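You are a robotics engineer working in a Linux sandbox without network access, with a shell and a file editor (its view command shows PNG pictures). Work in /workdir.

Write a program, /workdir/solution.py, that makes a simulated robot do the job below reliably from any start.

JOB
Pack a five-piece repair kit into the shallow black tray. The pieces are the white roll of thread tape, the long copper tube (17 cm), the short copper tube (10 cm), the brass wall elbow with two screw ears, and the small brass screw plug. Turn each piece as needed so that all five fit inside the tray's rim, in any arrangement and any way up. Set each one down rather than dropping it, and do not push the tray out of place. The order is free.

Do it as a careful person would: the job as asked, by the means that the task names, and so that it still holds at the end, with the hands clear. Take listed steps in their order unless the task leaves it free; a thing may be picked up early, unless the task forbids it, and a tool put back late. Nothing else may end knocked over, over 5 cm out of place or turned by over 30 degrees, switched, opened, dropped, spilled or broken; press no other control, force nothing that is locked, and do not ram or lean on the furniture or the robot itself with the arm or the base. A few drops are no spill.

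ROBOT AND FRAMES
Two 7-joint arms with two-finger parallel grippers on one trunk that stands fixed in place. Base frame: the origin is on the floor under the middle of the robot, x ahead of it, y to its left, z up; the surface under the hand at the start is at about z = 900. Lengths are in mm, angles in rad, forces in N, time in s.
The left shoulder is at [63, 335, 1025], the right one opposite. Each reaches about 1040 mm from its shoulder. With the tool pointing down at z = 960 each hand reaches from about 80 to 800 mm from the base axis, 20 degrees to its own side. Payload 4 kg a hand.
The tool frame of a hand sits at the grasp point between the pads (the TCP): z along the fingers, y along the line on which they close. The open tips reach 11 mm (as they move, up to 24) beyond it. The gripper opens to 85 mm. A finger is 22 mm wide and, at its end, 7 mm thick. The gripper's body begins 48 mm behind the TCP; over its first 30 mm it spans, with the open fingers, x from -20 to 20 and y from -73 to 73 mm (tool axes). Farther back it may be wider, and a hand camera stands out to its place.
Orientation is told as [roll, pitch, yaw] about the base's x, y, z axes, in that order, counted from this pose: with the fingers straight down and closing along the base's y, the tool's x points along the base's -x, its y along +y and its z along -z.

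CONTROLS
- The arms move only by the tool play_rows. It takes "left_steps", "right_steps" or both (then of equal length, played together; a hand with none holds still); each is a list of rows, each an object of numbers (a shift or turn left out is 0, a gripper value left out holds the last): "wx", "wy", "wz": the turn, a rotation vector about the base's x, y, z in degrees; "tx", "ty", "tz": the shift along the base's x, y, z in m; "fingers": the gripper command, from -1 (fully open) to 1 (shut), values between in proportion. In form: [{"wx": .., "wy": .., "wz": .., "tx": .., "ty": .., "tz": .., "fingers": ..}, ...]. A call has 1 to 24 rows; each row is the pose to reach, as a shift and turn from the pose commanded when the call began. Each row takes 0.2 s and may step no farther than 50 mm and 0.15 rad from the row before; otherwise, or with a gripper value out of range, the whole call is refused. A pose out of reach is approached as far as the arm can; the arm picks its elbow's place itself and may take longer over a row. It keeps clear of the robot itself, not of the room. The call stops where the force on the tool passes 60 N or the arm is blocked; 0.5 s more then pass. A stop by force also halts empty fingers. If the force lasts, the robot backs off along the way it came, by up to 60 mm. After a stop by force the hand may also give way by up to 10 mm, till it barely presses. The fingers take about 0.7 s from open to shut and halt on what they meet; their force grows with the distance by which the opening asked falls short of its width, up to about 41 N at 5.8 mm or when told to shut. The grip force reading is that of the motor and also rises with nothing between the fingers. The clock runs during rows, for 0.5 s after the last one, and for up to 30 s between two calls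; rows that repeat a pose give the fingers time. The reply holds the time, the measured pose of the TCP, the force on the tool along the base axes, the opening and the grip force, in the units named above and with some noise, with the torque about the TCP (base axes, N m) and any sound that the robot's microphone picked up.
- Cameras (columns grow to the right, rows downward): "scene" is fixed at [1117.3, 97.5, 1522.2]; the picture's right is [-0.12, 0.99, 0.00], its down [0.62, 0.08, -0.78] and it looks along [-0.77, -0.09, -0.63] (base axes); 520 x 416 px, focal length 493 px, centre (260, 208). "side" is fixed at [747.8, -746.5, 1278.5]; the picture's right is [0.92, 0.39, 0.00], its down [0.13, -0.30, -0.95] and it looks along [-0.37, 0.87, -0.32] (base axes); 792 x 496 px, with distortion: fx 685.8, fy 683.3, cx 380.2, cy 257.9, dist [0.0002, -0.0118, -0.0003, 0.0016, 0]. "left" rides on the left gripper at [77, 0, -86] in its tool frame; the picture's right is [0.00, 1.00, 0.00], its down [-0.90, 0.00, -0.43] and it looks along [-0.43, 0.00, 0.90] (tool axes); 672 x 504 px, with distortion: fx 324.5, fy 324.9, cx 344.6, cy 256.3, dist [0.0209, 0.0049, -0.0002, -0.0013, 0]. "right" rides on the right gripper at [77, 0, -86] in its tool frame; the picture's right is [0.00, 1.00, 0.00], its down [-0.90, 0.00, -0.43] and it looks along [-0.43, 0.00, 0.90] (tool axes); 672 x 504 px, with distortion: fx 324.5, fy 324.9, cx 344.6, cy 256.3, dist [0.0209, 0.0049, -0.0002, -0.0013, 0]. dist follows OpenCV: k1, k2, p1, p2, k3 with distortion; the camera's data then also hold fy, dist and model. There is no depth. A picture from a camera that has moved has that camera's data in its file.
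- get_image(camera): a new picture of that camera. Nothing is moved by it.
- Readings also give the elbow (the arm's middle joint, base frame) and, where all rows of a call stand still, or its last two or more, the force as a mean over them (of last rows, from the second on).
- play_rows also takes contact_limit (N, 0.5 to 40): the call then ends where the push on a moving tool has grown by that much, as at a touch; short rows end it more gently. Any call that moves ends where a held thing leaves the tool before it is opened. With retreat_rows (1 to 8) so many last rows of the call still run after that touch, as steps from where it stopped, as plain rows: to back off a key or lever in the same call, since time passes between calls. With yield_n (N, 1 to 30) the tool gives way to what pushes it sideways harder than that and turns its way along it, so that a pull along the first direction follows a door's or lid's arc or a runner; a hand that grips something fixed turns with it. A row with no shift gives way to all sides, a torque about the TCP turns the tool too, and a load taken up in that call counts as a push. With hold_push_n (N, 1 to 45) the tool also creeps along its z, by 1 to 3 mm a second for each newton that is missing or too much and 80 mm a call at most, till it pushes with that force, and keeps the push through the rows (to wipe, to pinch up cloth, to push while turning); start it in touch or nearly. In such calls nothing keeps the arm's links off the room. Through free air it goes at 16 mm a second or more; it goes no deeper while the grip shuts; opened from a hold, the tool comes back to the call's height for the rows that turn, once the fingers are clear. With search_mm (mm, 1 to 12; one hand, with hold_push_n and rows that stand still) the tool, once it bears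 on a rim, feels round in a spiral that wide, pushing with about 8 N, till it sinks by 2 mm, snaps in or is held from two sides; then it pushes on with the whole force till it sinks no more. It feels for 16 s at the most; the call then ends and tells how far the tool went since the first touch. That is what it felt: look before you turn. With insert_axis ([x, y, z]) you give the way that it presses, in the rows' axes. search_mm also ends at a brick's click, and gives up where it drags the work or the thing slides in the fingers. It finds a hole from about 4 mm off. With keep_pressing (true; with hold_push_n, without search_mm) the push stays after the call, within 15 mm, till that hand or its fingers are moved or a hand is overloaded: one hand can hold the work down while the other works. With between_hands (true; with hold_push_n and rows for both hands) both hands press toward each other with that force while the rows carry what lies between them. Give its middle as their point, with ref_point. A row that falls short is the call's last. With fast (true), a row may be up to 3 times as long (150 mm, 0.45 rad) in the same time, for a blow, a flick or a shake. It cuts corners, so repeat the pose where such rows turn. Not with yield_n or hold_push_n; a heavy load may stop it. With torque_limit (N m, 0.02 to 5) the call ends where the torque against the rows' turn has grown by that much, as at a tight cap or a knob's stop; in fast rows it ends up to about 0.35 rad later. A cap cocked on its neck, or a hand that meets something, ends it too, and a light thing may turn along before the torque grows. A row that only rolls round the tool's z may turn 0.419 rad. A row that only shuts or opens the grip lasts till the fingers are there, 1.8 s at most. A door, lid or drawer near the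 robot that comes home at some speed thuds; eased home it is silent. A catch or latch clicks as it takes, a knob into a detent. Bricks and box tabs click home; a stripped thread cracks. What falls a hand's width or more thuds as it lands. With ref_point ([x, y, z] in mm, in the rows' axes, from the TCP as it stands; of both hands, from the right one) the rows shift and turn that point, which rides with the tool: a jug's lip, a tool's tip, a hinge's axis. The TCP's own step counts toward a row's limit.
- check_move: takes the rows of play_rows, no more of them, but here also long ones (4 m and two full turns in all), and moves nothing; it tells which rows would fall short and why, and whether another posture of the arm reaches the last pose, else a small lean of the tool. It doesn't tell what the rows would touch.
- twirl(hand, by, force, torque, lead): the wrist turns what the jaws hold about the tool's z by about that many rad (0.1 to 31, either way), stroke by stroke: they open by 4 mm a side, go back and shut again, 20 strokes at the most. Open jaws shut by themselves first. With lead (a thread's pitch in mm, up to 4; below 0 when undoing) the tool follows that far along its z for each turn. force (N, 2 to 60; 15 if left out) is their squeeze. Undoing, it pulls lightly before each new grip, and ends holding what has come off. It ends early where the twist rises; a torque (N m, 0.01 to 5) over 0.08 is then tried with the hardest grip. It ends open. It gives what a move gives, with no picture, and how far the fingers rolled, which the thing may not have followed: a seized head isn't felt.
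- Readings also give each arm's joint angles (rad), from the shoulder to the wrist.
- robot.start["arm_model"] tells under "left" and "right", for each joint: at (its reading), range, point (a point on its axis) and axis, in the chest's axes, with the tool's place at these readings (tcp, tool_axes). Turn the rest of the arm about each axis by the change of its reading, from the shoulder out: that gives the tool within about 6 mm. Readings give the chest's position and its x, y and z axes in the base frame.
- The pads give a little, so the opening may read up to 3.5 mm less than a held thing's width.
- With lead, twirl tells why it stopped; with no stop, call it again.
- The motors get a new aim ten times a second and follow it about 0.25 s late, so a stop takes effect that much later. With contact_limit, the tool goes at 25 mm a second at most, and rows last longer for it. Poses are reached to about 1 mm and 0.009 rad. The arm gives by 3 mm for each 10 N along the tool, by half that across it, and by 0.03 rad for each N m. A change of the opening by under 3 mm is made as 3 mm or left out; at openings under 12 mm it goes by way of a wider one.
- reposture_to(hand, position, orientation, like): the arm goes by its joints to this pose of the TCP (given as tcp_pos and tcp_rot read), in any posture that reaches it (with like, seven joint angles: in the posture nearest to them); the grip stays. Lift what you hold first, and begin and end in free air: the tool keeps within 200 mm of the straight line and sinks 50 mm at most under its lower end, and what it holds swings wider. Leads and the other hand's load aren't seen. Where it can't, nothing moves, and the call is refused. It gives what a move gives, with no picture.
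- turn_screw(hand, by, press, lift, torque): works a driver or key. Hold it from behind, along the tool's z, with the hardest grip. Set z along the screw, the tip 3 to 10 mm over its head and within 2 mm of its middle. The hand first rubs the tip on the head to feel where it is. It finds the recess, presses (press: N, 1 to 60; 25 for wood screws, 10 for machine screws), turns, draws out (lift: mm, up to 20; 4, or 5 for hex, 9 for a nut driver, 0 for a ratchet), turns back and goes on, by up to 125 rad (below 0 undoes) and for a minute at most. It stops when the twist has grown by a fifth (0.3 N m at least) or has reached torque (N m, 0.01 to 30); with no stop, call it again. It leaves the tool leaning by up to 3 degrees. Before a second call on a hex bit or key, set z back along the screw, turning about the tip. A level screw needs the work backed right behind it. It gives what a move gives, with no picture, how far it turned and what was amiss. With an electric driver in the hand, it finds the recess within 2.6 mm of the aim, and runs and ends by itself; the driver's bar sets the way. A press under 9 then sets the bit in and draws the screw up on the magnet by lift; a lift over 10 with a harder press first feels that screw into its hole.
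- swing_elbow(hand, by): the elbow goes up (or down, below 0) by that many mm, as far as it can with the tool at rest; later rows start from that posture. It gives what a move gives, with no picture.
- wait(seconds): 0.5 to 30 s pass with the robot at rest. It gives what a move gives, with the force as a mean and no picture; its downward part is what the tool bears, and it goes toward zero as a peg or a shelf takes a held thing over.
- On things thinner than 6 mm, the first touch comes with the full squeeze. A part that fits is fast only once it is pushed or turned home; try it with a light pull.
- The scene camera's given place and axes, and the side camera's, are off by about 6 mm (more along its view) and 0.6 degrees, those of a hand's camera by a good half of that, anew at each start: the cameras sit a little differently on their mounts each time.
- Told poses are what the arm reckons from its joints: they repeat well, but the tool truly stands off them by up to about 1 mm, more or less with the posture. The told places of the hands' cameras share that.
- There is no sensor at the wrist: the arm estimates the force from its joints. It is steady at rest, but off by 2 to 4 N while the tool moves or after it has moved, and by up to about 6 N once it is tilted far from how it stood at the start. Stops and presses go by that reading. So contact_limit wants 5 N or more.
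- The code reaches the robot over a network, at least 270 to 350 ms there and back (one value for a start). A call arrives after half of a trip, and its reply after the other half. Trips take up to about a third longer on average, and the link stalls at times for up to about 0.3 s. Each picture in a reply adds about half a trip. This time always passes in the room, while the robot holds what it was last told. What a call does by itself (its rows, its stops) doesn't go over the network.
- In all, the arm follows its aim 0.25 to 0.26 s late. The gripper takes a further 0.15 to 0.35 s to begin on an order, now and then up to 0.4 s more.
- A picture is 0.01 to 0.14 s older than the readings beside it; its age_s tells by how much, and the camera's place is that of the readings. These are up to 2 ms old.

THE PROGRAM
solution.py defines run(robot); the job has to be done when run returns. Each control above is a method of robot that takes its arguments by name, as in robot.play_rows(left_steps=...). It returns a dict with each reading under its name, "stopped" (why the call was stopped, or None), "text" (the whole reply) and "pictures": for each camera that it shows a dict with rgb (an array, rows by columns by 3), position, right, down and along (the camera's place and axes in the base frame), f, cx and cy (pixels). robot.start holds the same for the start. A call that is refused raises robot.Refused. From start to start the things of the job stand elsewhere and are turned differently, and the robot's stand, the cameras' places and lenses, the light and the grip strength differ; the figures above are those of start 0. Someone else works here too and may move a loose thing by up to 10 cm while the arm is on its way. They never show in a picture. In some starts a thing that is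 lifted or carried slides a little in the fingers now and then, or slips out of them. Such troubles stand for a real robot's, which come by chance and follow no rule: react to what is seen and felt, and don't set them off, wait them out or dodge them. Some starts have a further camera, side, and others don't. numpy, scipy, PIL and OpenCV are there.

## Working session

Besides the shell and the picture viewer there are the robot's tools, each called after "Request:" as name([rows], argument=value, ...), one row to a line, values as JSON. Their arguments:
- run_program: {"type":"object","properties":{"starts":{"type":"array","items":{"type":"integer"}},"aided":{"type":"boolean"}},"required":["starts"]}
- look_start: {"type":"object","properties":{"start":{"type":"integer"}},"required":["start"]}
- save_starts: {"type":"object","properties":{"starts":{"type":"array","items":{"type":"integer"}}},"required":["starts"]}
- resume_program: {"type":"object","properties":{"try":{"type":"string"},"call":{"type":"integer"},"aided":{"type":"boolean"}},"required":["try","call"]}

Start 0 reads:
time: 0.0
left_tcp_pos: [364.8, 94.1, 1142.8]
left_tcp_rot: [-0.002, 0.0, 0.002]
left_wrist_force: [0.0, 0.0, 0.0]
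left_wrist_torque: [0.0, 0.0, 0.0]
left_finger_gap: 85.1
left_finger_force: 0.1
left_joint angles: [0.569, 0.173, -0.108, 1.358, 0.017, 1.611, 2.464]
left_elbow: [124.1, 295.9, 1439.0]
right_tcp_pos: [389.4, -244.7, 1131.3]
right_tcp_rot: [0.0, 0.0, 0.0]
right_wrist_force: [0.0, 0.0, 0.0]
right_wrist_torque: [0.0, 0.0, 0.0]
right_finger_gap: 85.1
right_finger_force: 0.0
right_joint angles: [-0.838, 0.389, -1.569, 1.494, 0.391, 1.641, 2.438]
right_elbow: [154.0, -452.0, 1416.1]
chest position: [0.0, 0.0, 1024.8]
chest axes: [[1.0, -0.0002, 0.0], [0.0002, 1.0, 0.0], [0.0, 0.0, 1.0]]
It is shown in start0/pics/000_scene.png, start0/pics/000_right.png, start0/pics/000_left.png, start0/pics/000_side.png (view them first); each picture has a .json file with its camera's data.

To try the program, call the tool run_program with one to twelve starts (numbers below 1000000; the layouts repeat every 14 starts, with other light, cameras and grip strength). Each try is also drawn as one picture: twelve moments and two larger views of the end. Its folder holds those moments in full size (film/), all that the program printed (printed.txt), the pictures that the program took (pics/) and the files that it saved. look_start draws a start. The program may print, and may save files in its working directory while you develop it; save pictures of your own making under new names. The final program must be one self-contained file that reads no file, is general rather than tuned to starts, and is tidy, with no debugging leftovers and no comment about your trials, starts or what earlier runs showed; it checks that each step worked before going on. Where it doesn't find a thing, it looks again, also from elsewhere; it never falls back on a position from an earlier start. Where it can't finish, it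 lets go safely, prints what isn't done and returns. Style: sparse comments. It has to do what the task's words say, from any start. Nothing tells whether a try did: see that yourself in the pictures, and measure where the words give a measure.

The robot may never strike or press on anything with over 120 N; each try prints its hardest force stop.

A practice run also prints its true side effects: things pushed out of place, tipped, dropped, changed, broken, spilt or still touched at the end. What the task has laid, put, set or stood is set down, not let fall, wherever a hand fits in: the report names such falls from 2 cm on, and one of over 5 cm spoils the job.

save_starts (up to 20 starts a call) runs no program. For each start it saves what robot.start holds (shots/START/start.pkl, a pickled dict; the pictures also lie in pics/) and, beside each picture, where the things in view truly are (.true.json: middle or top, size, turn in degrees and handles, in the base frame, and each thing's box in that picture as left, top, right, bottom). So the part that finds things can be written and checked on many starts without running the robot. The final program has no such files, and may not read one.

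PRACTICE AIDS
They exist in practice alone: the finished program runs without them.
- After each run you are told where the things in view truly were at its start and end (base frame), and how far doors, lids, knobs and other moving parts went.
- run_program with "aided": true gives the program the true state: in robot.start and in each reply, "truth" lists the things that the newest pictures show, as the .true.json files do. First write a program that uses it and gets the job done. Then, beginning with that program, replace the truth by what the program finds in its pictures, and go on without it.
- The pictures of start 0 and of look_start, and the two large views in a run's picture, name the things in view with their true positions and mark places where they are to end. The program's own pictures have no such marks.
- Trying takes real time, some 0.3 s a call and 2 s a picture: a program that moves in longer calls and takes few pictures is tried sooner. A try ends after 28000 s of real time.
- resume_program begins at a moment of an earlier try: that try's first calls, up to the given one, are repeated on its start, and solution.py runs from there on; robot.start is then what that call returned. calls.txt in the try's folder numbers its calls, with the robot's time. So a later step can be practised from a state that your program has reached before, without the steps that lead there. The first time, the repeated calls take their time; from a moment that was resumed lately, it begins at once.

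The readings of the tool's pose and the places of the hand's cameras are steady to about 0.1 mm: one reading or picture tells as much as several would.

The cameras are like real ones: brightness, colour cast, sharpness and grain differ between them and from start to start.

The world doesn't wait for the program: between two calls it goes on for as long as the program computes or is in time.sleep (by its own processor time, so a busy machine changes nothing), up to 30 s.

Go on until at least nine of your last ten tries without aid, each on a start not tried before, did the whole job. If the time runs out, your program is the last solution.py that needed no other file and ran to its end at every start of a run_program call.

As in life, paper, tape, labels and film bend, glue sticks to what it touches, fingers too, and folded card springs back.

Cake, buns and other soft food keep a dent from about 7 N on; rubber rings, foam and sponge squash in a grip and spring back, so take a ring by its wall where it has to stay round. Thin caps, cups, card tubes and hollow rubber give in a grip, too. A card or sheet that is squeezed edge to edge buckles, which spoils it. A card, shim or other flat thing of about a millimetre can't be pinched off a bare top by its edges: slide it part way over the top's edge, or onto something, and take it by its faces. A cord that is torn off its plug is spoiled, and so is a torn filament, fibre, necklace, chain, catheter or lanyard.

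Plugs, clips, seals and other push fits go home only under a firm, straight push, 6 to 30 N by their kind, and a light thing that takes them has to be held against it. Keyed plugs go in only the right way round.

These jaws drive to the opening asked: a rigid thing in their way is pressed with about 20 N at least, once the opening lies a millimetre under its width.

```bash
cd /workdir; ls -laR . | head -50; cat start0/pics/*.json; nproc; free -g; python3 -c "import cv2, scipy, numpy; print(cv2.__version__, scipy.__version__, numpy.__version__)"; pip list 2>/dev/null
```

```text
.:
total 16
drwxr-xr-x  4 agent agent 4096 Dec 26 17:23 .
drwxr-xr-x 22 root  root  4096 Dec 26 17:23 ..
drwxr-xr-x  2 agent agent 4096 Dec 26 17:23 pics
drwxr-xr-x  3 agent agent 4096 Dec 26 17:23 start0

./pics:
total 8
drwxr-xr-x 2 agent agent 4096 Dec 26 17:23 .
drwxr-xr-x 4 agent agent 4096 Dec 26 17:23 ..

./start0:
total 12
drwxr-xr-x 3 agent agent 4096 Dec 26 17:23 .
drwxr-xr-x 4 agent agent 4096 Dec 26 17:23 ..
drwxr-xr-x 2 agent agent 4096 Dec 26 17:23 pics

./start0/pics:
total 1988
drwxr-xr-x 2 agent agent   4096 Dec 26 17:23 .
drwxr-xr-x 3 agent agent   4096 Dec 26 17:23 ..
-rw-r--r-- 1 agent agent    273 Jan  1  1970 000_left.json
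-rw-r--r-- 1 agent agent 475358 Jan  1  1970 000_left.png
-rw-r--r-- 1 agent agent    270 Jan  1  1970 000_right.json
-rw-r--r-- 1 agent agent 518024 Jan  1  1970 000_right.png
-rw-r--r-- 1 agent agent    196 Jan  1  1970 000_scene.json
-rw-r--r-- 1 agent agent 408364 Jan  1  1970 000_scene.png
-rw-r--r-- 1 agent agent    275 Jan  1  1970 000_side.json
-rw-r--r-- 1 agent agent 598259 Jan  1  1970 000_side.png
{"position": [287.5, 93.3, 1228.2], "right": [-0.0032, 1.0, -0.0016], "down": [0.9029, 0.0036, 0.4298], "along": [0.4298, -0.0001, -0.9029], "f": 324.5, "cx": 344.6, "cy": 256.3, "fy": 324.9, "dist": [0.0209, 0.0049, -0.0002, -0.0013, 0], "model": "radial", "age_s": 0.095}{"position": [312.5, -244.2, 1218.3], "right": [-0.0001, 1.0, 0.0001], "down": [0.9027, 0.0, 0.4302], "along": [0.4302, 0.0001, -0.9027], "f": 324.5, "cx": 344.6, "cy": 256.3, "fy": 324.9, "dist": [0.0209, 0.0049, -0.0002, -0.0013, 0], "model": "radial", "age_s": 0.124}{"position": [1117.3, 97.5, 1522.2], "right": [-0.1209, 0.9927, 0.0], "down": [0.6205, 0.0756, -0.7805], "along": [-0.7748, -0.0944, -0.6251], "f": 493.2, "cx": 260.0, "cy": 208.0, "age_s": 0.114}{"position": [747.8, -746.5, 1278.5], "right": [0.9198, 0.3924, 0.0], "down": [0.1269, -0.2976, -0.9462], "along": [-0.3713, 0.8703, -0.3235], "f": 685.8, "cx": 380.2, "cy": 257.9, "fy": 683.3, "dist": [0.0002, -0.0118, -0.0003, 0.0016, 0], "model": "radial", "age_s": 0.098}2
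               total        used        free      shared  buff/cache   available
Mem:               3           0           3           0           0           3
Swap:              0           0           0
4.12.0 1.16.1 2.3.5
```

View /workdir/start0/pics/000_scene.png

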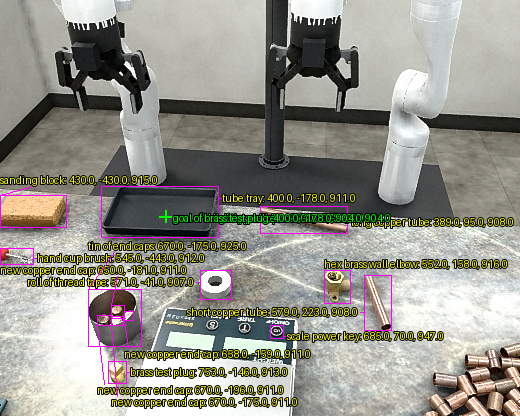

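View /workdir/start0/pics/000_right.png

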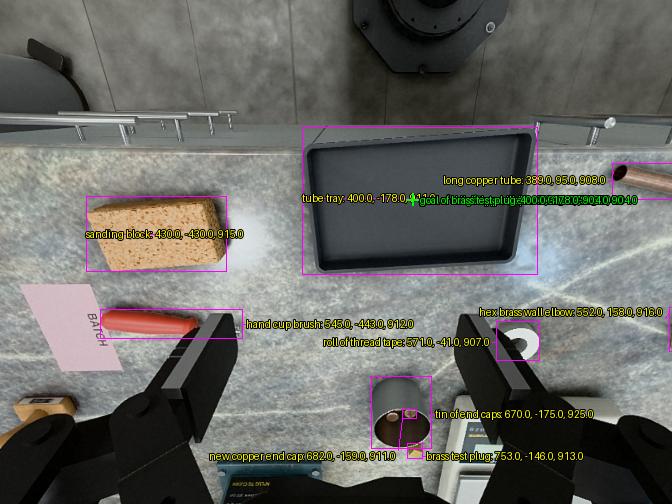

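View /workdir/start0/pics/000_left.png

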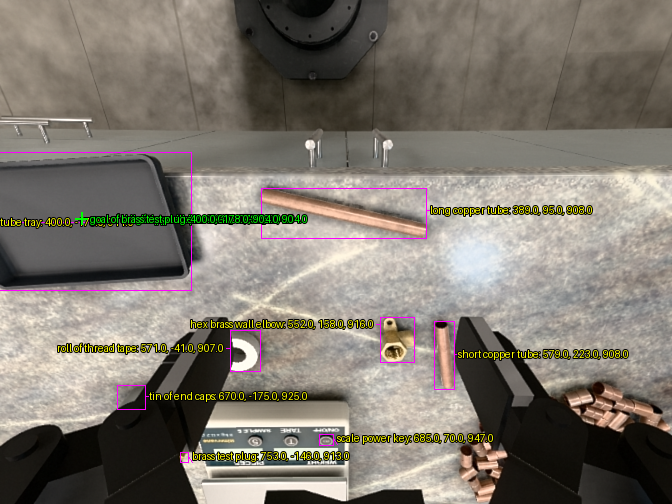

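View /workdir/start0/pics/000_side.png

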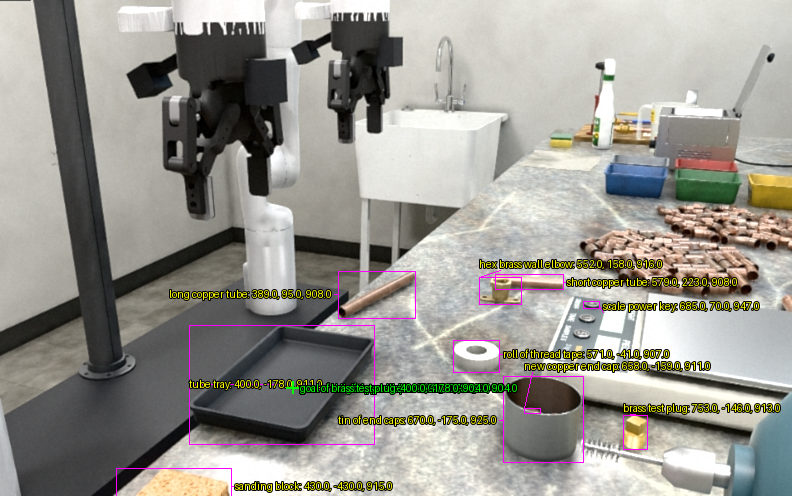

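Request:
save_starts(starts=[0,1,2,3,4,5,6,7,8,9,10,11,12,13,14,15,16,17,18,19])

```text
shots/0: start.pkl, pics/000_scene.true.json, pics/000_right.true.json, pics/000_left.true.json, pics/000_side.true.json
shots/1: start.pkl, pics/000_scene.true.json, pics/000_right.true.json, pics/000_left.true.json, pics/000_side.true.json
shots/2: start.pkl, pics/000_scene.true.json, pics/000_right.true.json, pics/000_left.true.json, pics/000_side.true.json
shots/3: start.pkl, pics/000_scene.true.json, pics/000_right.true.json, pics/000_left.true.json, pics/000_side.true.json
shots/4: start.pkl, pics/000_scene.true.json, pics/000_right.true.json, pics/000_left.true.json, pics/000_side.true.json
shots/5: start.pkl, pics/000_scene.true.json, pics/000_right.true.json, pics/000_left.true.json, pics/000_side.true.json
shots/6: start.pkl, pics/000_scene.true.json, pics/000_right.true.json, pics/000_left.true.json, pics/000_side.true.json
shots/7: start.pkl, pics/000_scene.true.json, pics/000_right.true.json, pics/000_left.true.json, pics/000_side.true.json
shots/8: start.pkl, pics/000_scene.true.json, pics/000_right.true.json, pics/000_left.true.json, pics/000_side.true.json
shots/9: start.pkl, pics/000_scene.true.json, pics/000_right.true.json, pics/000_left.true.json, pics/000_side.true.json
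shots/10: start.pkl, pics/000_scene.true.json, pics/000_right.true.json, pics/000_left.true.json, pics/000_side.true.json
shots/11: start.pkl, pics/000_scene.true.json, pics/000_right.true.json, pics/000_left.true.json, pics/000_side.true.json
shots/12: start.pkl, pics/000_scene.true.json, pics/000_right.true.json, pics/000_left.true.json, pics/000_side.true.json
shots/13: start.pkl, pics/000_scene.true.json, pics/000_right.true.json, pics/000_left.true.json, pics/000_side.true.json
shots/14: start.pkl, pics/000_scene.true.json, pics/000_right.true.json, pics/000_left.true.json, pics/000_side.true.json
shots/15: start.pkl, pics/000_scene.true.json, pics/000_right.true.json, pics/000_left.true.json, pics/000_side.true.json
shots/16: start.pkl, pics/000_scene.true.json, pics/000_right.true.json, pics/000_left.true.json, pics/000_side.true.json
shots/17: start.pkl, pics/000_scene.true.json, pics/000_right.true.json, pics/000_left.true.json, pics/000_side.true.json
shots/18: start.pkl, pics/000_scene.true.json, pics/000_right.true.json, pics/000_left.true.json, pics/000_side.true.json
shots/19: start.pkl, pics/000_scene.true.json, pics/000_right.true.json, pics/000_left.true.json, pics/000_side.true.json
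```

```bash
cd /workdir; cat shots/0/pics/000_right.true.json; echo; python3 -c "
import pickle,pprint
s=pickle.load(open('shots/0/start.pkl','rb'))
for k,v in s.items():
    if k=='pictures':
        for c,p in v.items(): print(c,{a:(b if a!='rgb' else b.shape) for a,b in p.items()})
    else: print(k); pprint.pprint(v,width=200)
"; ls shots/0/pics
```

```text
{"time_s": 0.0, "things": [{"name": "roll of thread tape", "centre": [571.0, -41.0, 907.0], "size": [50.0, 50.0, 15.0], "yaw": 173.0, "tilt": 0, "foot_top_z": [900.0, 915.0], "box": [496, 321, 539, 360]}, {"name": "tube tray", "top": [400.0, -178.0, 904.0], "size": [190.0, 115.0], "yaw": -86.0}, {"name": "long copper tube", "centre": [389.0, 95.0, 908.0], "size": [170.0, 16.0, 16.0], "yaw": 77.0, "tilt": 0, "foot_top_z": [900.0, 916.0], "box": [612, 163, 690, 199]}, {"name": "short copper tube", "centre": [579.0, 223.0, 908.0], "size": [100.0, 16.0, 16.0], "yaw": -168.0, "tilt": 0, "foot_top_z": [900.0, 916.0]}, {"name": "hex brass wall elbow", "centre": [552.0, 158.0, 916.0], "size": [59.0, 42.0, 32.0], "yaw": -172.0, "tilt": 0, "foot_top_z": [900.0, 931.0], "box": [669, 307, 690, 351]}, {"name": "brass test plug", "centre": [753.0, -146.0, 913.0], "size": [19.0, 19.0, 26.0], "yaw": 65.0, "tilt": 0, "foot_top_z": [900.0, 926.0], "box": [407, 443, 422, 458]}, {"name": "tube tray", "centre": [400.0, -178.0, 911.0], "size": [200.0, 125.0, 22.0], "yaw": -86.0, "tilt": 0, "foot_top_z": [900.0, 922.0], "box": [302, 127, 537, 274]}, {"name": "sanding block", "centre": [430.0, -430.0, 915.0], "size": [110.0, 62.0, 30.0], "yaw": -85.0, "tilt": 0, "foot_top_z": [900.0, 930.0], "box": [86, 196, 226, 271]}, {"name": "hand cup brush", "centre": [545.0, -443.0, 912.0], "size": [152.0, 25.0, 25.0], "yaw": 82.0, "tilt": 9, "foot_top_z":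 [896.0, 928.0], "box": [100, 309, 242, 338]}, {"name": "new copper end cap", "centre": [650.0, -181.0, 911.0], "size": [18.0, 18.0, 15.0], "yaw": 110.0, "tilt": 0, "foot_top_z": [904.0, 919.0]}, {"name": "new copper end cap", "centre": [658.0, -159.0, 911.0], "size": [18.0, 18.0, 15.0], "yaw": 60.0, "tilt": 0, "foot_top_z": [904.0, 919.0]}, {"name": "new copper end cap", "centre": [670.0, -196.0, 911.0], "size": [18.0, 18.0, 15.0], "yaw": -90.0, "tilt": 0, "foot_top_z": [904.0, 919.0]}, {"name": "tin of end caps", "centre": [670.0, -175.0, 925.0], "size": [70.0, 68.0, 50.0], "yaw": -90.0, "tilt": 0, "foot_top_z": [900.0, 950.0], "box": [371, 376, 431, 448]}, {"name": "new copper end cap", "centre": [670.0, -175.0, 911.0], "size": [18.0, 18.0, 15.0], "yaw": 160.0, "tilt": 0, "foot_top_z": [904.0, 919.0]}, {"name": "new copper end cap", "centre": [682.0, -159.0, 911.0], "size": [18.0, 18.0, 15.0], "yaw": 10.0, "tilt": 0, "foot_top_z": [904.0, 919.0], "box": [402, 409, 416, 418]}, {"name": "scale power key", "centre": [685.0, 70.0, 947.0], "handles": [[685.0, 70.0, 949.0]], "moves": "slides", "axis": [0.0, 0.0, -1.0], "now": -0.0, "shut_open": [0.0, 2.0]}]}
stopped
None
text
('time: 0.0\n'
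 'left_tcp_pos: [364.8, 94.1, 1142.8]\n'
 'left_tcp_rot: [-0.002, 0.0, 0.002]\n'
 'left_wrist_force: [0.0, 0.0, 0.0]\n'
 'left_wrist_torque: [0.0, 0.0, 0.0]\n'
 'left_finger_gap: 85.1\n'
 'left_finger_force: 0.1\n'
 'left_joint angles: [0.569, 0.173, -0.108, 1.358, 0.017, 1.611, 2.464]\n'
 'left_elbow: [124.1, 295.9, 1439.0]\n'
 'right_tcp_pos: [389.4, -244.7, 1131.3]\n'
 'right_tcp_rot: [0.0, 0.0, 0.0]\n'
 'right_wrist_force: [0.0, 0.0, 0.0]\n'
 'right_wrist_torque: [0.0, 0.0, 0.0]\n'
 'right_finger_gap: 85.1\n'
 'right_finger_force: 0.0\n'
 'right_joint angles: [-0.838, 0.389, -1.569, 1.494, 0.391, 1.641, 2.438]\n'
 'right_elbow: [154.0, -452.0, 1416.1]\n'
 'chest position: [0.0, 0.0, 1024.8]\n'
 'chest axes: [[1.0, -0.0002, 0.0], [0.0002, 1.0, 0.0], [0.0, 0.0, 1.0]]')
time
0.0
left_tcp_pos
[364.8, 94.1, 1142.8]
left_tcp_rot
[-0.002, 0.0, 0.002]
left_wrist_force
[0.0, 0.0, 0.0]
left_wrist_torque
[0.0, 0.0, 0.0]
left_finger_gap
85.1
left_finger_force
0.1
left_joint angles
[0.569, 0.173, -0.108, 1.358, 0.017, 1.611, 2.464]
left_elbow
[124.1, 295.9, 1439.0]
right_tcp_pos
[389.4, -244.7, 1131.3]
right_tcp_rot
[0.0, 0.0, 0.0]
right_wrist_force
[0.0, 0.0, 0.0]
right_wrist_torque
[0.0, 0.0, 0.0]
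right_finger_gap
85.1
right_finger_force
0.0
right_joint angles
[-0.838, 0.389, -1.569, 1.494, 0.391, 1.641, 2.438]
right_elbow
[154.0, -452.0, 1416.1]
chest position
[0.0, 0.0, 1024.8]
chest axes
[[1.0, -0.0002, 0.0], [0.0002, 1.0, 0.0], [0.0, 0.0, 1.0]]
scene {'position': array([1117.3,   97.5, 1522.2]), 'right': array([-0.1209,  0.9927,  0.    ]), 'down': array([ 0.6205,  0.0756, -0.7805]), 'along': array([-0.7748, -0.0944, -0.6251]), 'f': 493.2, 'cx': 260.0, 'cy': 208.0, 'age_s': 0.114, 'rgb': (416, 520, 3)}
right {'position': array([ 312.5, -244.2, 1218.3]), 'right': array([-1.e-04,  1.e+00,  1.e-04]), 'down': array([0.9027, 0.    , 0.4302]), 'along': array([ 4.302e-01,  1.000e-04, -9.027e-01]), 'f': 324.5, 'cx': 344.6, 'cy': 256.3, 'fy': 324.9, 'dist': array([ 0.0209,  0.0049, -0.0002, -0.0013,  0.    ]), 'model': 'radial', 'age_s': 0.124, 'rgb': (504, 672, 3)}
left {'position': array([ 287.5,   93.3, 1228.2]), 'right': array([-0.0032,  1.    , -0.0016]), 'down': array([0.9029, 0.0036, 0.4298]), 'along': array([ 4.298e-01, -1.000e-04, -9.029e-01]), 'f': 324.5, 'cx': 344.6, 'cy': 256.3, 'fy': 324.9, 'dist': array([ 0.0209,  0.0049, -0.0002, -0.0013,  0.    ]), 'model': 'radial', 'age_s': 0.095, 'rgb': (504, 672, 3)}
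side {'position': array([ 747.8, -746.5, 1278.5]), 'right': array([0.9198, 0.3924, 0.    ]), 'down': array([ 0.1269, -0.2976, -0.9462]), 'along': array([-0.3713,  0.8703, -0.3235]), 'f': 685.8, 'cx': 380.2, 'cy': 257.9, 'fy': 683.3, 'dist': array([ 0.0002, -0.0118, -0.0003,  0.0016,  0.    ]), 'model': 'radial', 'age_s': 0.098, 'rgb': (496, 792, 3)}
arm_model
{'left': {'at': [0.56845, 0.17331, -0.10838, 1.35752, 0.0178, 1.61111, 2.46458],
          'axis': [[0.0, 0.0, -1.0], [0.5383, 0.8428, 0.0], [0.1453, -0.0928, 0.985], [0.6249, 0.7805, -0.0187], [0.7804, -0.6239, 0.041], [0.6245, 0.781, -0.0009], [-0.0001, -0.0011, -1.0]],
          'point': [[60.0, 330.0, -128.4], [62.9, 334.5, 0.0], [96.9, 320.4, 207.2], [123.5, 295.9, 414.6], [282.1, 160.9, 423.2], [364.7, 94.6, 427.6], [364.6, 94.3, 260.1]],
          'range': [[-3.05433, 3.05433], [-2.19911, 2.19911], [-3.05433, 3.05433], [0.03491, 2.53073], [-3.05433, 3.05433], [-2.04204, 2.04204], [-3.05433, 3.05433]],
          'slides': [False, False, False, False, False, False, False],
          'tcp': [364.6, 94.2, 118.1],
          'tool_axes': [[-1.0, -0.0026, 0.0001], [-0.0026, 1.0, -0.0011], [-0.0001, -0.0011, -1.0]]},
 'right': {'at': [-0.83723, 0.38973, -1.56975, 1.49435, 0.39078, 1.64061, 2.4377],
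           'axis': [[0.0, 0.0, 1.0], [0.7429, 0.6695, 0.0], [-0.2544, 0.2823, -0.925], [-0.6185, 0.6878, 0.38], [-0.7607, -0.6453, -0.0702], [-0.6469, 0.7626, 0.0], [-0.0004, -0.0003, 1.0]],
           'point': [[60.0, -330.0, -128.4], [56.0, -333.6, 0.0], [104.8, -397.3, 194.6], [154.4, -452.3, 391.6], [309.0, -313.4, 408.7], [389.4, -244.9, 416.1], [389.4, -244.7, 248.7]],
           'range': [[-3.05433, 3.05433], [-2.19911, 2.19911], [-3.05433, 3.05433], [0.03491, 2.53073], [-3.05433, 3.05433], [-2.04204, 2.04204], [-3.05433, 3.05433]],
           'slides': [False, False, False, False, False, False, False],
           'tcp': [389.5, -244.7, 106.6],
           'tool_axes': [[-1.0, 0.0004, -0.0004], [0.0004, 1.0, 0.0003], [0.0004, 0.0003, -1.0]]}}
000_left.json
000_left.png
000_left.true.json
000_right.json
000_right.png
000_right.true.json
000_scene.json
000_scene.png
000_scene.true.json
000_side.json
000_side.png
000_side.true.json
```

```bash
cd /workdir; cat > tab.py <<'E'
import json,glob,pickle,sys
for s in range(20):
    T={}
    for f in glob.glob(f'shots/{s}/pics/*.true.json'):
        for t in json.load(open(f))['things']:
            if 'size' in t and 'centre' in t and 'end cap' != t['name'][-7:]: T[t['name']]=t
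    st=pickle.load(open(f'shots/{s}/start.pkl','rb'))
    print('==',s,list(st['pictures']),st['left_tcp_pos'],st['right_tcp_pos'],st['left_tcp_rot'],st['right_tcp_rot'],st['chest position'], st['pictures']['left']['f'],st['pictures']['left']['rgb'].shape)
    for n,t in sorted(T.items()):
        if s<2 or any(k in n for k in ['tube','plug','elbow','tape','tin']): print('   ',n,t['centre'],t['size'],t['yaw'],t['tilt'])
E
python3 tab.py
```

```text
== 0 ['scene', 'right', 'left', 'side'] [364.8, 94.1, 1142.8] [389.4, -244.7, 1131.3] [-0.002, 0.0, 0.002] [0.0, 0.0, 0.0] [0.0, 0.0, 1024.8] 324.5 (504, 672, 3)
    brass test plug [753.0, -146.0, 913.0] [19.0, 19.0, 26.0] 65.0 0
    hand cup brush [545.0, -443.0, 912.0] [152.0, 25.0, 25.0] 82.0 9
    hex brass wall elbow [552.0, 158.0, 916.0] [59.0, 42.0, 32.0] -172.0 0
    long copper tube [389.0, 95.0, 908.0] [170.0, 16.0, 16.0] 77.0 0
    roll of thread tape [571.0, -41.0, 907.0] [50.0, 50.0, 15.0] 173.0 0
    sanding block [430.0, -430.0, 915.0] [110.0, 62.0, 30.0] -85.0 0
    short copper tube [579.0, 223.0, 908.0] [100.0, 16.0, 16.0] -168.0 0
    tin of end caps [670.0, -175.0, 925.0] [70.0, 68.0, 50.0] -90.0 0
    tube tray [400.0, -178.0, 911.0] [200.0, 125.0, 22.0] -86.0 0
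== 1 ['scene', 'right', 'left', 'side'] [351.9, 132.9, 1168.2] [380.4, -257.5, 1161.8] [0.0, 0.0, 0.0] [-0.004, -0.002, 0.005] [0.2, 0.0, 1024.9] 324.5 (504, 672, 3)
    brass test plug [375.0, -264.0, 913.0] [19.0, 19.0, 26.0] 53.0 0
    hand cup brush [545.0, -393.0, 912.0] [152.0, 25.0, 25.0] 82.0 9
    hex brass wall elbow [391.0, -12.0, 916.0] [59.0, 42.0, 32.0] -92.0 0
    long copper tube [438.0, 202.0, 908.0] [170.0, 16.0, 16.0] 123.0 0
    roll of thread tape [499.0, -33.0, 907.0] [50.0, 50.0, 15.0] 22.0 0
    sanding block [430.0, -380.0, 915.0] [110.0, 62.0, 30.0] -85.0 0
    short copper tube [491.0, 403.0, 908.0] [100.0, 16.0, 16.0] -36.0 0
    tin of end caps [670.0, -125.0, 925.0] [70.0, 68.0, 50.0] -90.0 0
    tube tray [525.0, -199.0, 911.0] [200.0, 125.0, 22.0] 89.0 0
== 2 ['scene', 'right', 'left', 'side'] [402.8, 221.8, 1159.0] [358.4, -113.4, 1153.7] [0.0, -0.002, 0.0] [0.002, -0.002, 0.0] [0.1, -0.1, 1024.8] 324.5 (504, 672, 3)
    brass test plug [587.0, -181.0, 913.0] [19.0, 19.0, 26.0] -141.0 0
    hex brass wall elbow [498.0, 192.0, 916.0] [59.0, 42.0, 32.0] 156.0 0
    long copper tube [413.0, 255.0, 908.0] [170.0, 16.0, 16.0] -88.0 0
    roll of thread tape [566.0, 67.0, 907.0] [50.0, 50.0, 15.0] 118.0 0
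    short copper tube [414.0, 396.0, 908.0] [100.0, 16.0, 16.0] 31.0 0
    tin of end caps [670.0, -75.0, 925.0] [70.0, 68.0, 50.0] -90.0 0
    tube tray [437.0, 7.0, 911.0] [200.0, 125.0, 22.0] 99.0 0
== 3 ['scene', 'right', 'left', 'side'] [424.0, 178.7, 1155.1] [405.9, -215.7, 1168.7] [0.0, 0.0, 0.0] [0.0, -0.002, 0.0] [0.0, 0.2, 1024.7] 324.5 (504, 672, 3)
    brass test plug [660.0, -445.0, 913.0] [19.0, 19.0, 26.0] -128.0 0
    hex brass wall elbow [539.0, 186.0, 916.0] [59.0, 42.0, 32.0] -83.0 0
    long copper tube [437.0, 85.0, 908.0] [170.0, 16.0, 16.0] 83.0 0
    roll of thread tape [514.0, 65.0, 907.0] [50.0, 50.0, 15.0] 15.0 0
    short copper tube [534.0, 369.0, 908.0] [100.0, 16.0, 16.0] -170.0 0
    tin of end caps [670.0, -125.0, 925.0] [70.0, 68.0, 50.0] -90.0 0
    tube tray [439.0, -129.0, 911.0] [200.0, 125.0, 22.0] -69.0 0
== 4 ['scene', 'right', 'left', 'side'] [363.1, 100.1, 1188.7] [387.6, -247.4, 1150.1] [0.0, 0.001, 0.002] [0.0, 0.0, 0.0] [0.0, -0.1, 1024.7] 324.5 (504, 672, 3)
    brass test plug [642.0, -257.0, 913.0] [19.0, 19.0, 26.0] -44.0 0
    hex brass wall elbow [609.0, 210.0, 916.0] [59.0, 42.0, 32.0] -37.0 0
    long copper tube [566.0, 13.0, 908.0] [170.0, 16.0, 16.0] -2.0 0
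    roll of thread tape [550.0, 68.0, 907.0] [50.0, 50.0, 15.0] -115.0 0
    short copper tube [448.0, 348.0, 908.0] [100.0, 16.0, 16.0] -23.0 0
    tin of end caps [720.0, -125.0, 925.0] [70.0, 68.0, 50.0] -90.0 0
    tube tray [500.0, -165.0, 911.0] [200.0, 125.0, 22.0] -82.0 0
== 5 ['scene', 'right', 'left', 'side'] [351.6, 134.0, 1161.8] [349.6, -139.1, 1192.8] [0.0, 0.0, -0.002] [0.0, 0.0, 0.0] [0.1, -0.1, 1024.7] 324.5 (504, 672, 3)
    brass test plug [721.0, -398.0, 913.0] [19.0, 19.0, 26.0] -170.0 0
    hex brass wall elbow [537.0, 188.0, 916.0] [59.0, 42.0, 32.0] 157.0 0
    long copper tube [490.0, 116.0, 908.0] [170.0, 16.0, 16.0] -172.0 0
    roll of thread tape [550.0, 53.0, 907.0] [50.0, 50.0, 15.0] 84.0 0
    short copper tube [384.0, 365.0, 908.0] [100.0, 16.0, 16.0] 29.0 0
    tin of end caps [670.0, -125.0, 925.0] [70.0, 68.0, 50.0] -90.0 0
    tube tray [441.0, -142.0, 911.0] [200.0, 125.0, 22.0] 63.0 0
== 6 ['scene', 'right', 'left', 'side'] [418.5, 190.2, 1148.6] [437.2, -142.7, 1087.4] [0.002, 0.0, 0.0] [0.0, 0.0, -0.002] [-0.0, 0.0, 1024.7] 324.5 (504, 672, 3)
    brass test plug [864.0, -157.0, 913.0] [19.0, 19.0, 26.0] 56.0 0
    hex brass wall elbow [578.0, 184.0, 916.0] [59.0, 42.0, 32.0] 89.0 0
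    long copper tube [496.0, 75.0, 908.0] [170.0, 16.0, 16.0] -106.0 0
    roll of thread tape [623.0, 69.0, 907.0] [50.0, 50.0, 15.0] -105.0 0
    short copper tube [436.0, 463.0, 908.0] [100.0, 16.0, 16.0] 76.0 0
    tin of end caps [720.0, -125.0, 925.0] [70.0, 68.0, 50.0] -90.0 0
    tube tray [499.0, -138.0, 911.0] [200.0, 125.0, 22.0] -140.0 0
== 7 ['scene', 'right', 'left', 'side'] [331.2, 178.8, 1194.2] [341.0, -158.9, 1176.5] [0.0, 0.0, 0.0] [0.0, 0.0, 0.0] [-0.1, -0.1, 1024.7] 324.5 (504, 672, 3)
    brass test plug [692.0, -414.0, 913.0] [19.0, 19.0, 26.0] 99.0 0
    hex brass wall elbow [572.0, 222.0, 916.0] [59.0, 42.0, 32.0] 101.0 0
    long copper tube [397.0, 82.0, 908.0] [170.0, 16.0, 16.0] 137.0 0
    roll of thread tape [395.0, 228.0, 907.0] [50.0, 50.0, 15.0] -61.0 0
    short copper tube [574.0, 385.0, 908.0] [100.0, 16.0, 16.0] -145.0 0
    tin of end caps [670.0, -75.0, 925.0] [70.0, 68.0, 50.0] -90.0 0
    tube tray [480.0, -110.0, 911.0] [200.0, 125.0, 22.0] -90.0 0
== 8 ['scene', 'right', 'left', 'side'] [357.0, 119.2, 1178.7] [349.3, -139.9, 1186.1] [0.0, 0.0, -0.002] [0.0, 0.0, 0.0] [0.1, -0.0, 1024.8] 324.5 (504, 672, 3)
    brass test plug [491.0, -294.0, 913.0] [19.0, 19.0, 26.0] 86.0 0
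    hex brass wall elbow [482.0, 193.0, 916.0] [59.0, 42.0, 32.0] -140.0 0
    long copper tube [383.0, 129.0, 908.0] [170.0, 16.0, 16.0] 66.0 0
    roll of thread tape [515.0, 87.0, 907.0] [50.0, 50.0, 15.0] 52.0 0
    short copper tube [519.0, 370.0, 908.0] [100.0, 16.0, 16.0] 21.0 0
    tin of end caps [670.0, -125.0, 925.0] [70.0, 68.0, 50.0] -90.0 0
    tube tray [442.0, -132.0, 911.0] [200.0, 125.0, 22.0] 56.0 0
== 9 ['scene', 'right', 'left', 'side'] [360.6, 108.5, 1193.0] [339.7, -160.5, 1187.7] [0.0, 0.0, 0.0] [0.0, 0.0, 0.0] [-0.1, -0.1, 1024.8] 324.5 (504, 672, 3)
    brass test plug [575.0, -288.0, 913.0] [19.0, 19.0, 26.0] 178.0 0
    hex brass wall elbow [498.0, 215.0, 916.0] [59.0, 42.0, 32.0] 98.0 0
    long copper tube [382.0, 144.0, 908.0] [170.0, 16.0, 16.0] -87.0 0
    roll of thread tape [520.0, 28.0, 907.0] [50.0, 50.0, 15.0] 13.0 0
    short copper tube [506.0, 469.0, 908.0] [100.0, 16.0, 16.0] -57.0 0
    tin of end caps [670.0, -125.0, 925.0] [70.0, 68.0, 50.0] -90.0 0
    tube tray [486.0, -135.0, 911.0] [200.0, 125.0, 22.0] -10.0 0
== 10 ['scene', 'right', 'left', 'side'] [370.7, 63.9, 1143.2] [380.7, -258.1, 1186.8] [0.0, 0.0, 0.0] [0.0, 0.0, 0.0] [0.0, -0.1, 1024.7] 324.5 (504, 672, 3)
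    brass test plug [658.0, -279.0, 913.0] [19.0, 19.0, 26.0] 121.0 0
    hex brass wall elbow [591.0, 119.0, 916.0] [59.0, 42.0, 32.0] -164.0 0
    long copper tube [530.0, -68.0, 908.0] [170.0, 16.0, 16.0] 14.0 0
    roll of thread tape [539.0, 21.0, 907.0] [50.0, 50.0, 15.0] 56.0 0
    short copper tube [536.0, 370.0, 908.0] [100.0, 16.0, 16.0] 114.0 0
    tin of end caps [720.0, -175.0, 925.0] [70.0, 68.0, 50.0] -90.0 0
    tube tray [486.0, -178.0, 911.0] [200.0, 125.0, 22.0] -2.0 0
== 11 ['scene', 'right', 'left', 'side'] [445.3, 114.8, 1130.0] [399.7, -227.3, 1111.1] [0.0, 0.0, 0.0] [0.0, 0.002, -0.002] [0.0, 0.1, 1024.8] 324.5 (504, 672, 3)
    brass test plug [770.0, -169.0, 913.0] [19.0, 19.0, 26.0] -3.0 0
    hex brass wall elbow [564.0, 142.0, 916.0] [59.0, 42.0, 32.0] 177.0 0
    long copper tube [484.0, 62.0, 908.0] [170.0, 16.0, 16.0] 94.0 0
    roll of thread tape [570.0, 69.0, 907.0] [50.0, 50.0, 15.0] -130.0 0
    short copper tube [564.0, 426.0, 908.0] [100.0, 16.0, 16.0] 70.0 0
    tin of end caps [670.0, -125.0, 925.0] [70.0, 68.0, 50.0] -90.0 0
    tube tray [492.0, -212.0, 911.0] [200.0, 125.0, 22.0] 1.0 0
== 12 ['scene', 'right', 'left', 'side'] [355.2, 124.0, 1168.8] [343.9, -154.4, 1165.4] [0.0, 0.0, -0.002] [0.0, -0.002, -0.002] [-0.1, 0.1, 1024.7] 324.5 (504, 672, 3)
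    brass test plug [681.0, -256.0, 913.0] [19.0, 19.0, 26.0] 36.0 0
    hex brass wall elbow [556.0, 199.0, 916.0] [59.0, 42.0, 32.0] 22.0 0
    long copper tube [465.0, 101.0, 908.0] [170.0, 16.0, 16.0] -75.0 0
    roll of thread tape [571.0, 40.0, 907.0] [50.0, 50.0, 15.0] -170.0 0
    short copper tube [421.0, 246.0, 908.0] [100.0, 16.0, 16.0] -7.0 0
    tin of end caps [670.0, -125.0, 925.0] [70.0, 68.0, 50.0] -90.0 0
    tube tray [511.0, -116.0, 911.0] [200.0, 125.0, 22.0] -14.0 0
== 13 ['scene', 'right', 'left', 'side'] [358.2, 113.0, 1170.1] [336.9, -166.4, 1214.8] [0.0, 0.002, -0.004] [0.0, -0.002, -0.002] [-0.1, 0.2, 1024.7] 324.5 (504, 672, 3)
    brass test plug [615.0, -384.0, 913.0] [19.0, 19.0, 26.0] 50.0 0
    hex brass wall elbow [464.0, 196.0, 916.0] [59.0, 42.0, 32.0] 30.0 0
    long copper tube [350.0, 86.0, 908.0] [170.0, 16.0, 16.0] 52.0 0
    roll of thread tape [358.0, 222.0, 907.0] [50.0, 50.0, 15.0] 12.0 0
    short copper tube [477.0, 510.0, 908.0] [100.0, 16.0, 16.0] -47.0 0
    tin of end caps [620.0, -75.0, 925.0] [70.0, 68.0, 50.0] -90.0 0
    tube tray [385.0, -127.0, 911.0] [200.0, 125.0, 22.0] -46.0 0
== 14 ['scene', 'right', 'left', 'side'] [354.9, 124.7, 1182.5] [416.5, -195.3, 1160.9] [0.0, 0.0, 0.0] [0.0, -0.002, 0.0] [-0.0, 0.1, 1024.8] 324.5 (504, 672, 3)
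    brass test plug [753.0, -146.0, 913.0] [19.0, 19.0, 26.0] 65.0 0
    hex brass wall elbow [552.0, 158.0, 916.0] [59.0, 42.0, 32.0] -172.0 0
    long copper tube [389.0, 95.0, 908.0] [170.0, 16.0, 16.0] 77.0 0
    roll of thread tape [571.0, -41.0, 907.0] [50.0, 50.0, 15.0] 173.0 0
    short copper tube [579.0, 223.0, 908.0] [100.0, 16.0, 16.0] -168.0 0
    tin of end caps [670.0, -175.0, 925.0] [70.0, 68.0, 50.0] -90.0 0
    tube tray [400.0, -178.0, 911.0] [200.0, 125.0, 22.0] -86.0 0
== 15 ['scene', 'right', 'left', 'side'] [365.3, 88.1, 1194.4] [399.3, -228.9, 1157.3] [-0.002, 0.0, 0.002] [0.002, -0.002, 0.0] [0.1, 0.1, 1024.8] 324.5 (504, 672, 3)
    brass test plug [375.0, -264.0, 913.0] [19.0, 19.0, 26.0] 53.0 0
    hex brass wall elbow [391.0, -12.0, 916.0] [59.0, 42.0, 32.0] -92.0 0
    long copper tube [438.0, 202.0, 908.0] [170.0, 16.0, 16.0] 123.0 0
    roll of thread tape [499.0, -33.0, 907.0] [50.0, 50.0, 15.0] 22.0 0
    short copper tube [491.0, 403.0, 908.0] [100.0, 16.0, 16.0] -36.0 0
    tin of end caps [670.0, -125.0, 925.0] [70.0, 68.0, 50.0] -90.0 0
    tube tray [525.0, -199.0, 911.0] [200.0, 125.0, 22.0] 89.0 0
== 16 ['scene', 'right', 'left', 'side'] [393.7, 237.7, 1135.4] [367.5, -79.1, 1135.0] [0.0, -0.002, 0.002] [0.0, 0.0, 0.0] [-0.0, -0.0, 1024.9] 324.5 (504, 672, 3)
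    brass test plug [587.0, -181.0, 913.0] [19.0, 19.0, 26.0] -141.0 0
    hex brass wall elbow [498.0, 192.0, 916.0] [59.0, 42.0, 32.0] 156.0 0
    long copper tube [413.0, 255.0, 908.0] [170.0, 16.0, 16.0] -88.0 0
    roll of thread tape [566.0, 67.0, 907.0] [50.0, 50.0, 15.0] 118.0 0
    short copper tube [414.0, 396.0, 908.0] [100.0, 16.0, 16.0] 31.0 0
    tin of end caps [670.0, -75.0, 925.0] [70.0, 68.0, 50.0] -90.0 0
    tube tray [437.0, 7.0, 911.0] [200.0, 125.0, 22.0] 99.0 0
== 17 ['scene', 'right', 'left', 'side'] [361.9, 103.0, 1168.8] [351.0, -137.2, 1173.1] [0.0, 0.0, 0.002] [0.0, 0.002, -0.003] [-0.0, 0.1, 1024.8] 324.5 (504, 672, 3)
    brass test plug [660.0, -445.0, 913.0] [19.0, 19.0, 26.0] -128.0 0
    hex brass wall elbow [539.0, 186.0, 916.0] [59.0, 42.0, 32.0] -83.0 0
    long copper tube [437.0, 85.0, 908.0] [170.0, 16.0, 16.0] 83.0 0
    roll of thread tape [514.0, 65.0, 907.0] [50.0, 50.0, 15.0] 15.0 0
    short copper tube [534.0, 369.0, 908.0] [100.0, 16.0, 16.0] -170.0 0
    tin of end caps [670.0, -125.0, 925.0] [70.0, 68.0, 50.0] -90.0 0
    tube tray [439.0, -129.0, 911.0] [200.0, 125.0, 22.0] -69.0 0
== 18 ['scene', 'right', 'left', 'side'] [434.8, 148.9, 1111.5] [348.7, -141.3, 1205.3] [0.0, 0.0, 0.0] [0.0, 0.0, -0.002] [-0.0, -0.1, 1024.8] 324.5 (504, 672, 3)
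    brass test plug [642.0, -257.0, 913.0] [19.0, 19.0, 26.0] -44.0 0
    hex brass wall elbow [609.0, 210.0, 916.0] [59.0, 42.0, 32.0] -37.0 0
    long copper tube [566.0, 13.0, 908.0] [170.0, 16.0, 16.0] -2.0 0
    roll of thread tape [550.0, 68.0, 907.0] [50.0, 50.0, 15.0] -115.0 0
    short copper tube [448.0, 348.0, 908.0] [100.0, 16.0, 16.0] -23.0 0
    tin of end caps [720.0, -125.0, 925.0] [70.0, 68.0, 50.0] -90.0 0
    tube tray [500.0, -165.0, 911.0] [200.0, 125.0, 22.0] -82.0 0
== 19 ['scene', 'right', 'left', 'side'] [351.6, 133.5, 1172.2] [390.0, -243.6, 1135.7] [0.0, 0.0, -0.002] [-0.002, 0.0, 0.0] [0.2, 0.1, 1024.7] 324.5 (504, 672, 3)
    brass test plug [721.0, -398.0, 913.0] [19.0, 19.0, 26.0] -170.0 0
    hex brass wall elbow [537.0, 188.0, 916.0] [59.0, 42.0, 32.0] 157.0 0
    long copper tube [490.0, 116.0, 908.0] [170.0, 16.0, 16.0] -172.0 0
    roll of thread tape [550.0, 53.0, 907.0] [50.0, 50.0, 15.0] 84.0 0
    short copper tube [384.0, 365.0, 908.0] [100.0, 16.0, 16.0] 29.0 0
    tin of end caps [670.0, -125.0, 925.0] [70.0, 68.0, 50.0] -90.0 0
    tube tray [441.0, -142.0, 911.0] [200.0, 125.0, 22.0] 63.0 0
```

```bash
cd /workdir; cat > mont.py <<'E'
import cv2,numpy as np,sys
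def mont(ims,cols,w=None):
    h=max(i.shape[0] for i in ims); w=max(i.shape[1] for i in ims)
    rows=(len(ims)+cols-1)//cols
    M=np.zeros((rows*h,cols*w,3),np.uint8)
    for k,i in enumerate(ims):
        M[k//cols*h:k//cols*h+i.shape[0],k%cols*w:k%cols*w+i.shape[1]]=i
    return M
if __name__=='__main__':
    out=sys.argv[1]; cols=int(sys.argv[2]); sc=float(sys.argv[3])
    ims=[cv2.resize(cv2.imread(f),None,fx=sc,fy=sc,interpolation=cv2.INTER_AREA if sc<1 else cv2.INTER_CUBIC) for f in sys.argv[4:]]
    cv2.imwrite(out,mont(ims,cols))
E
python3 mont.py pics/m1.png 3 1 shots/{1,2,3,4,5,6,7,8,9}/pics/000_scene.png
```

```text
(no output)
```

View /workdir/pics/m1.png

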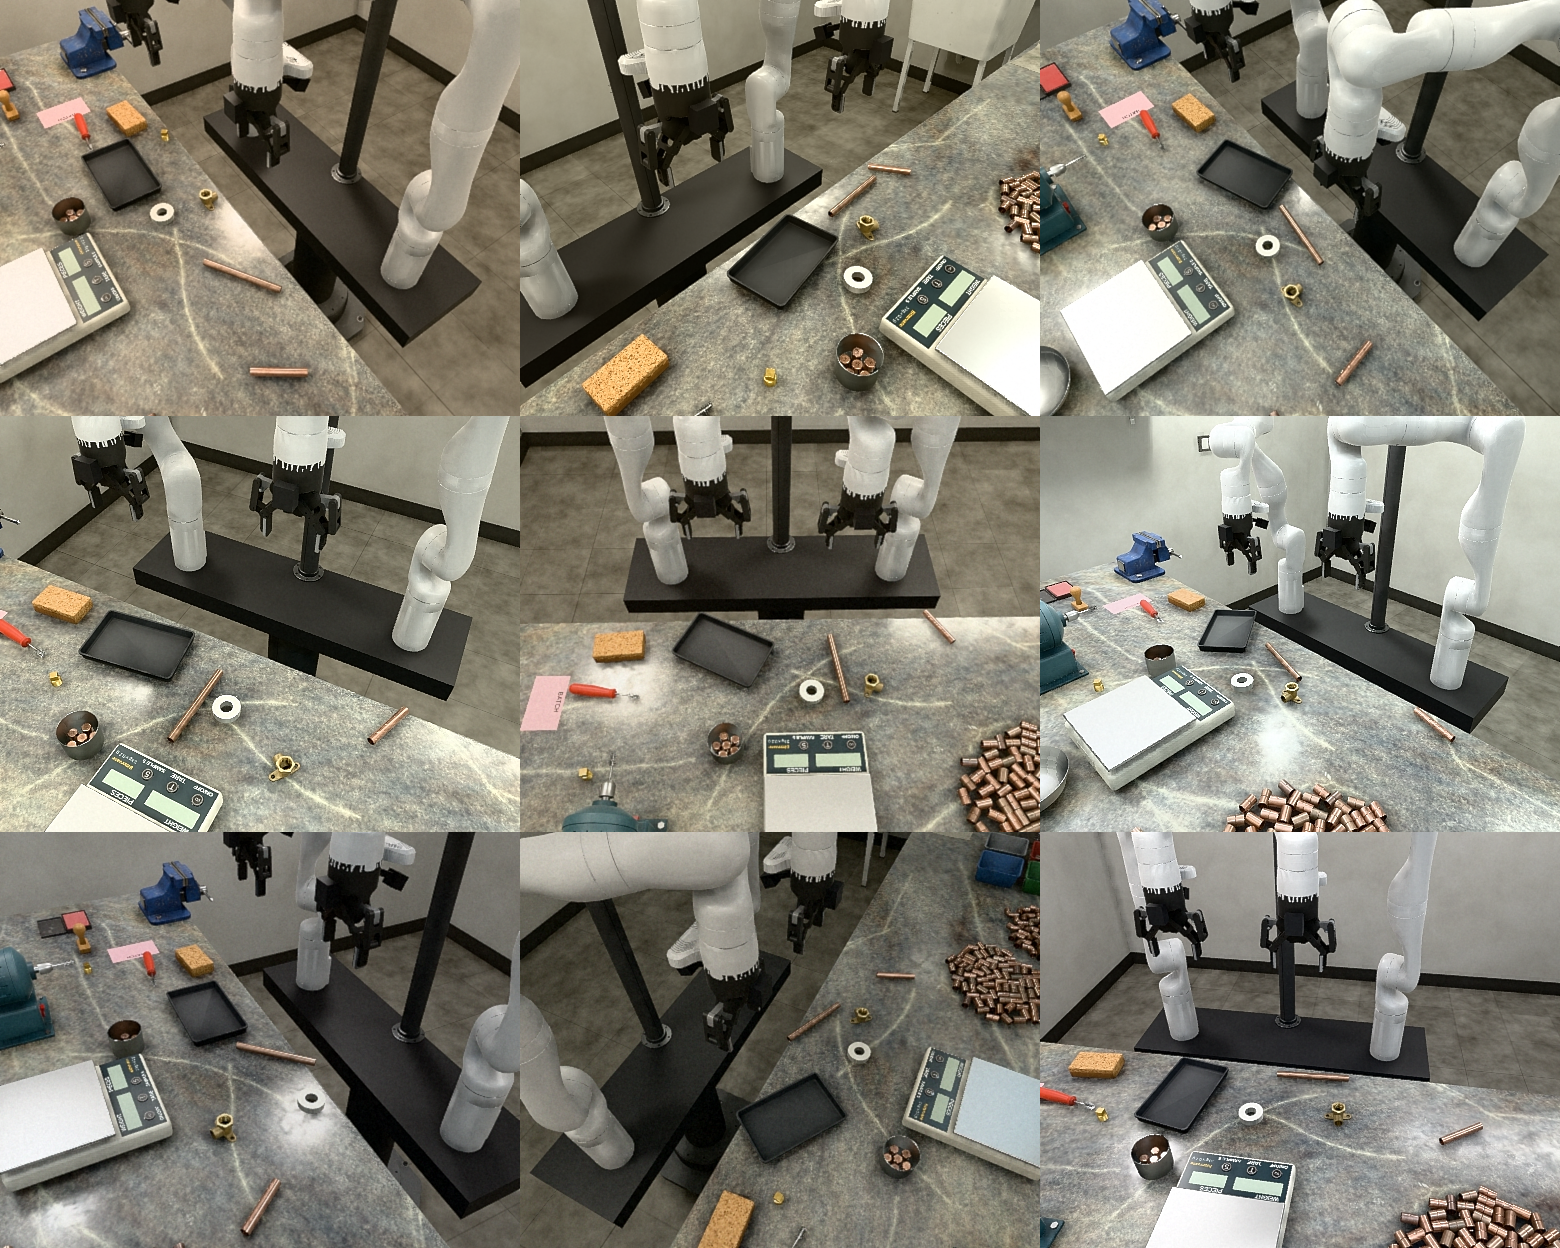

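```bash
cd /workdir; python3 mont.py pics/m1.png 3 0.8 shots/{1,2,3,4,5,6}/pics/000_{right,left}.png
```

```text
(no output)
```

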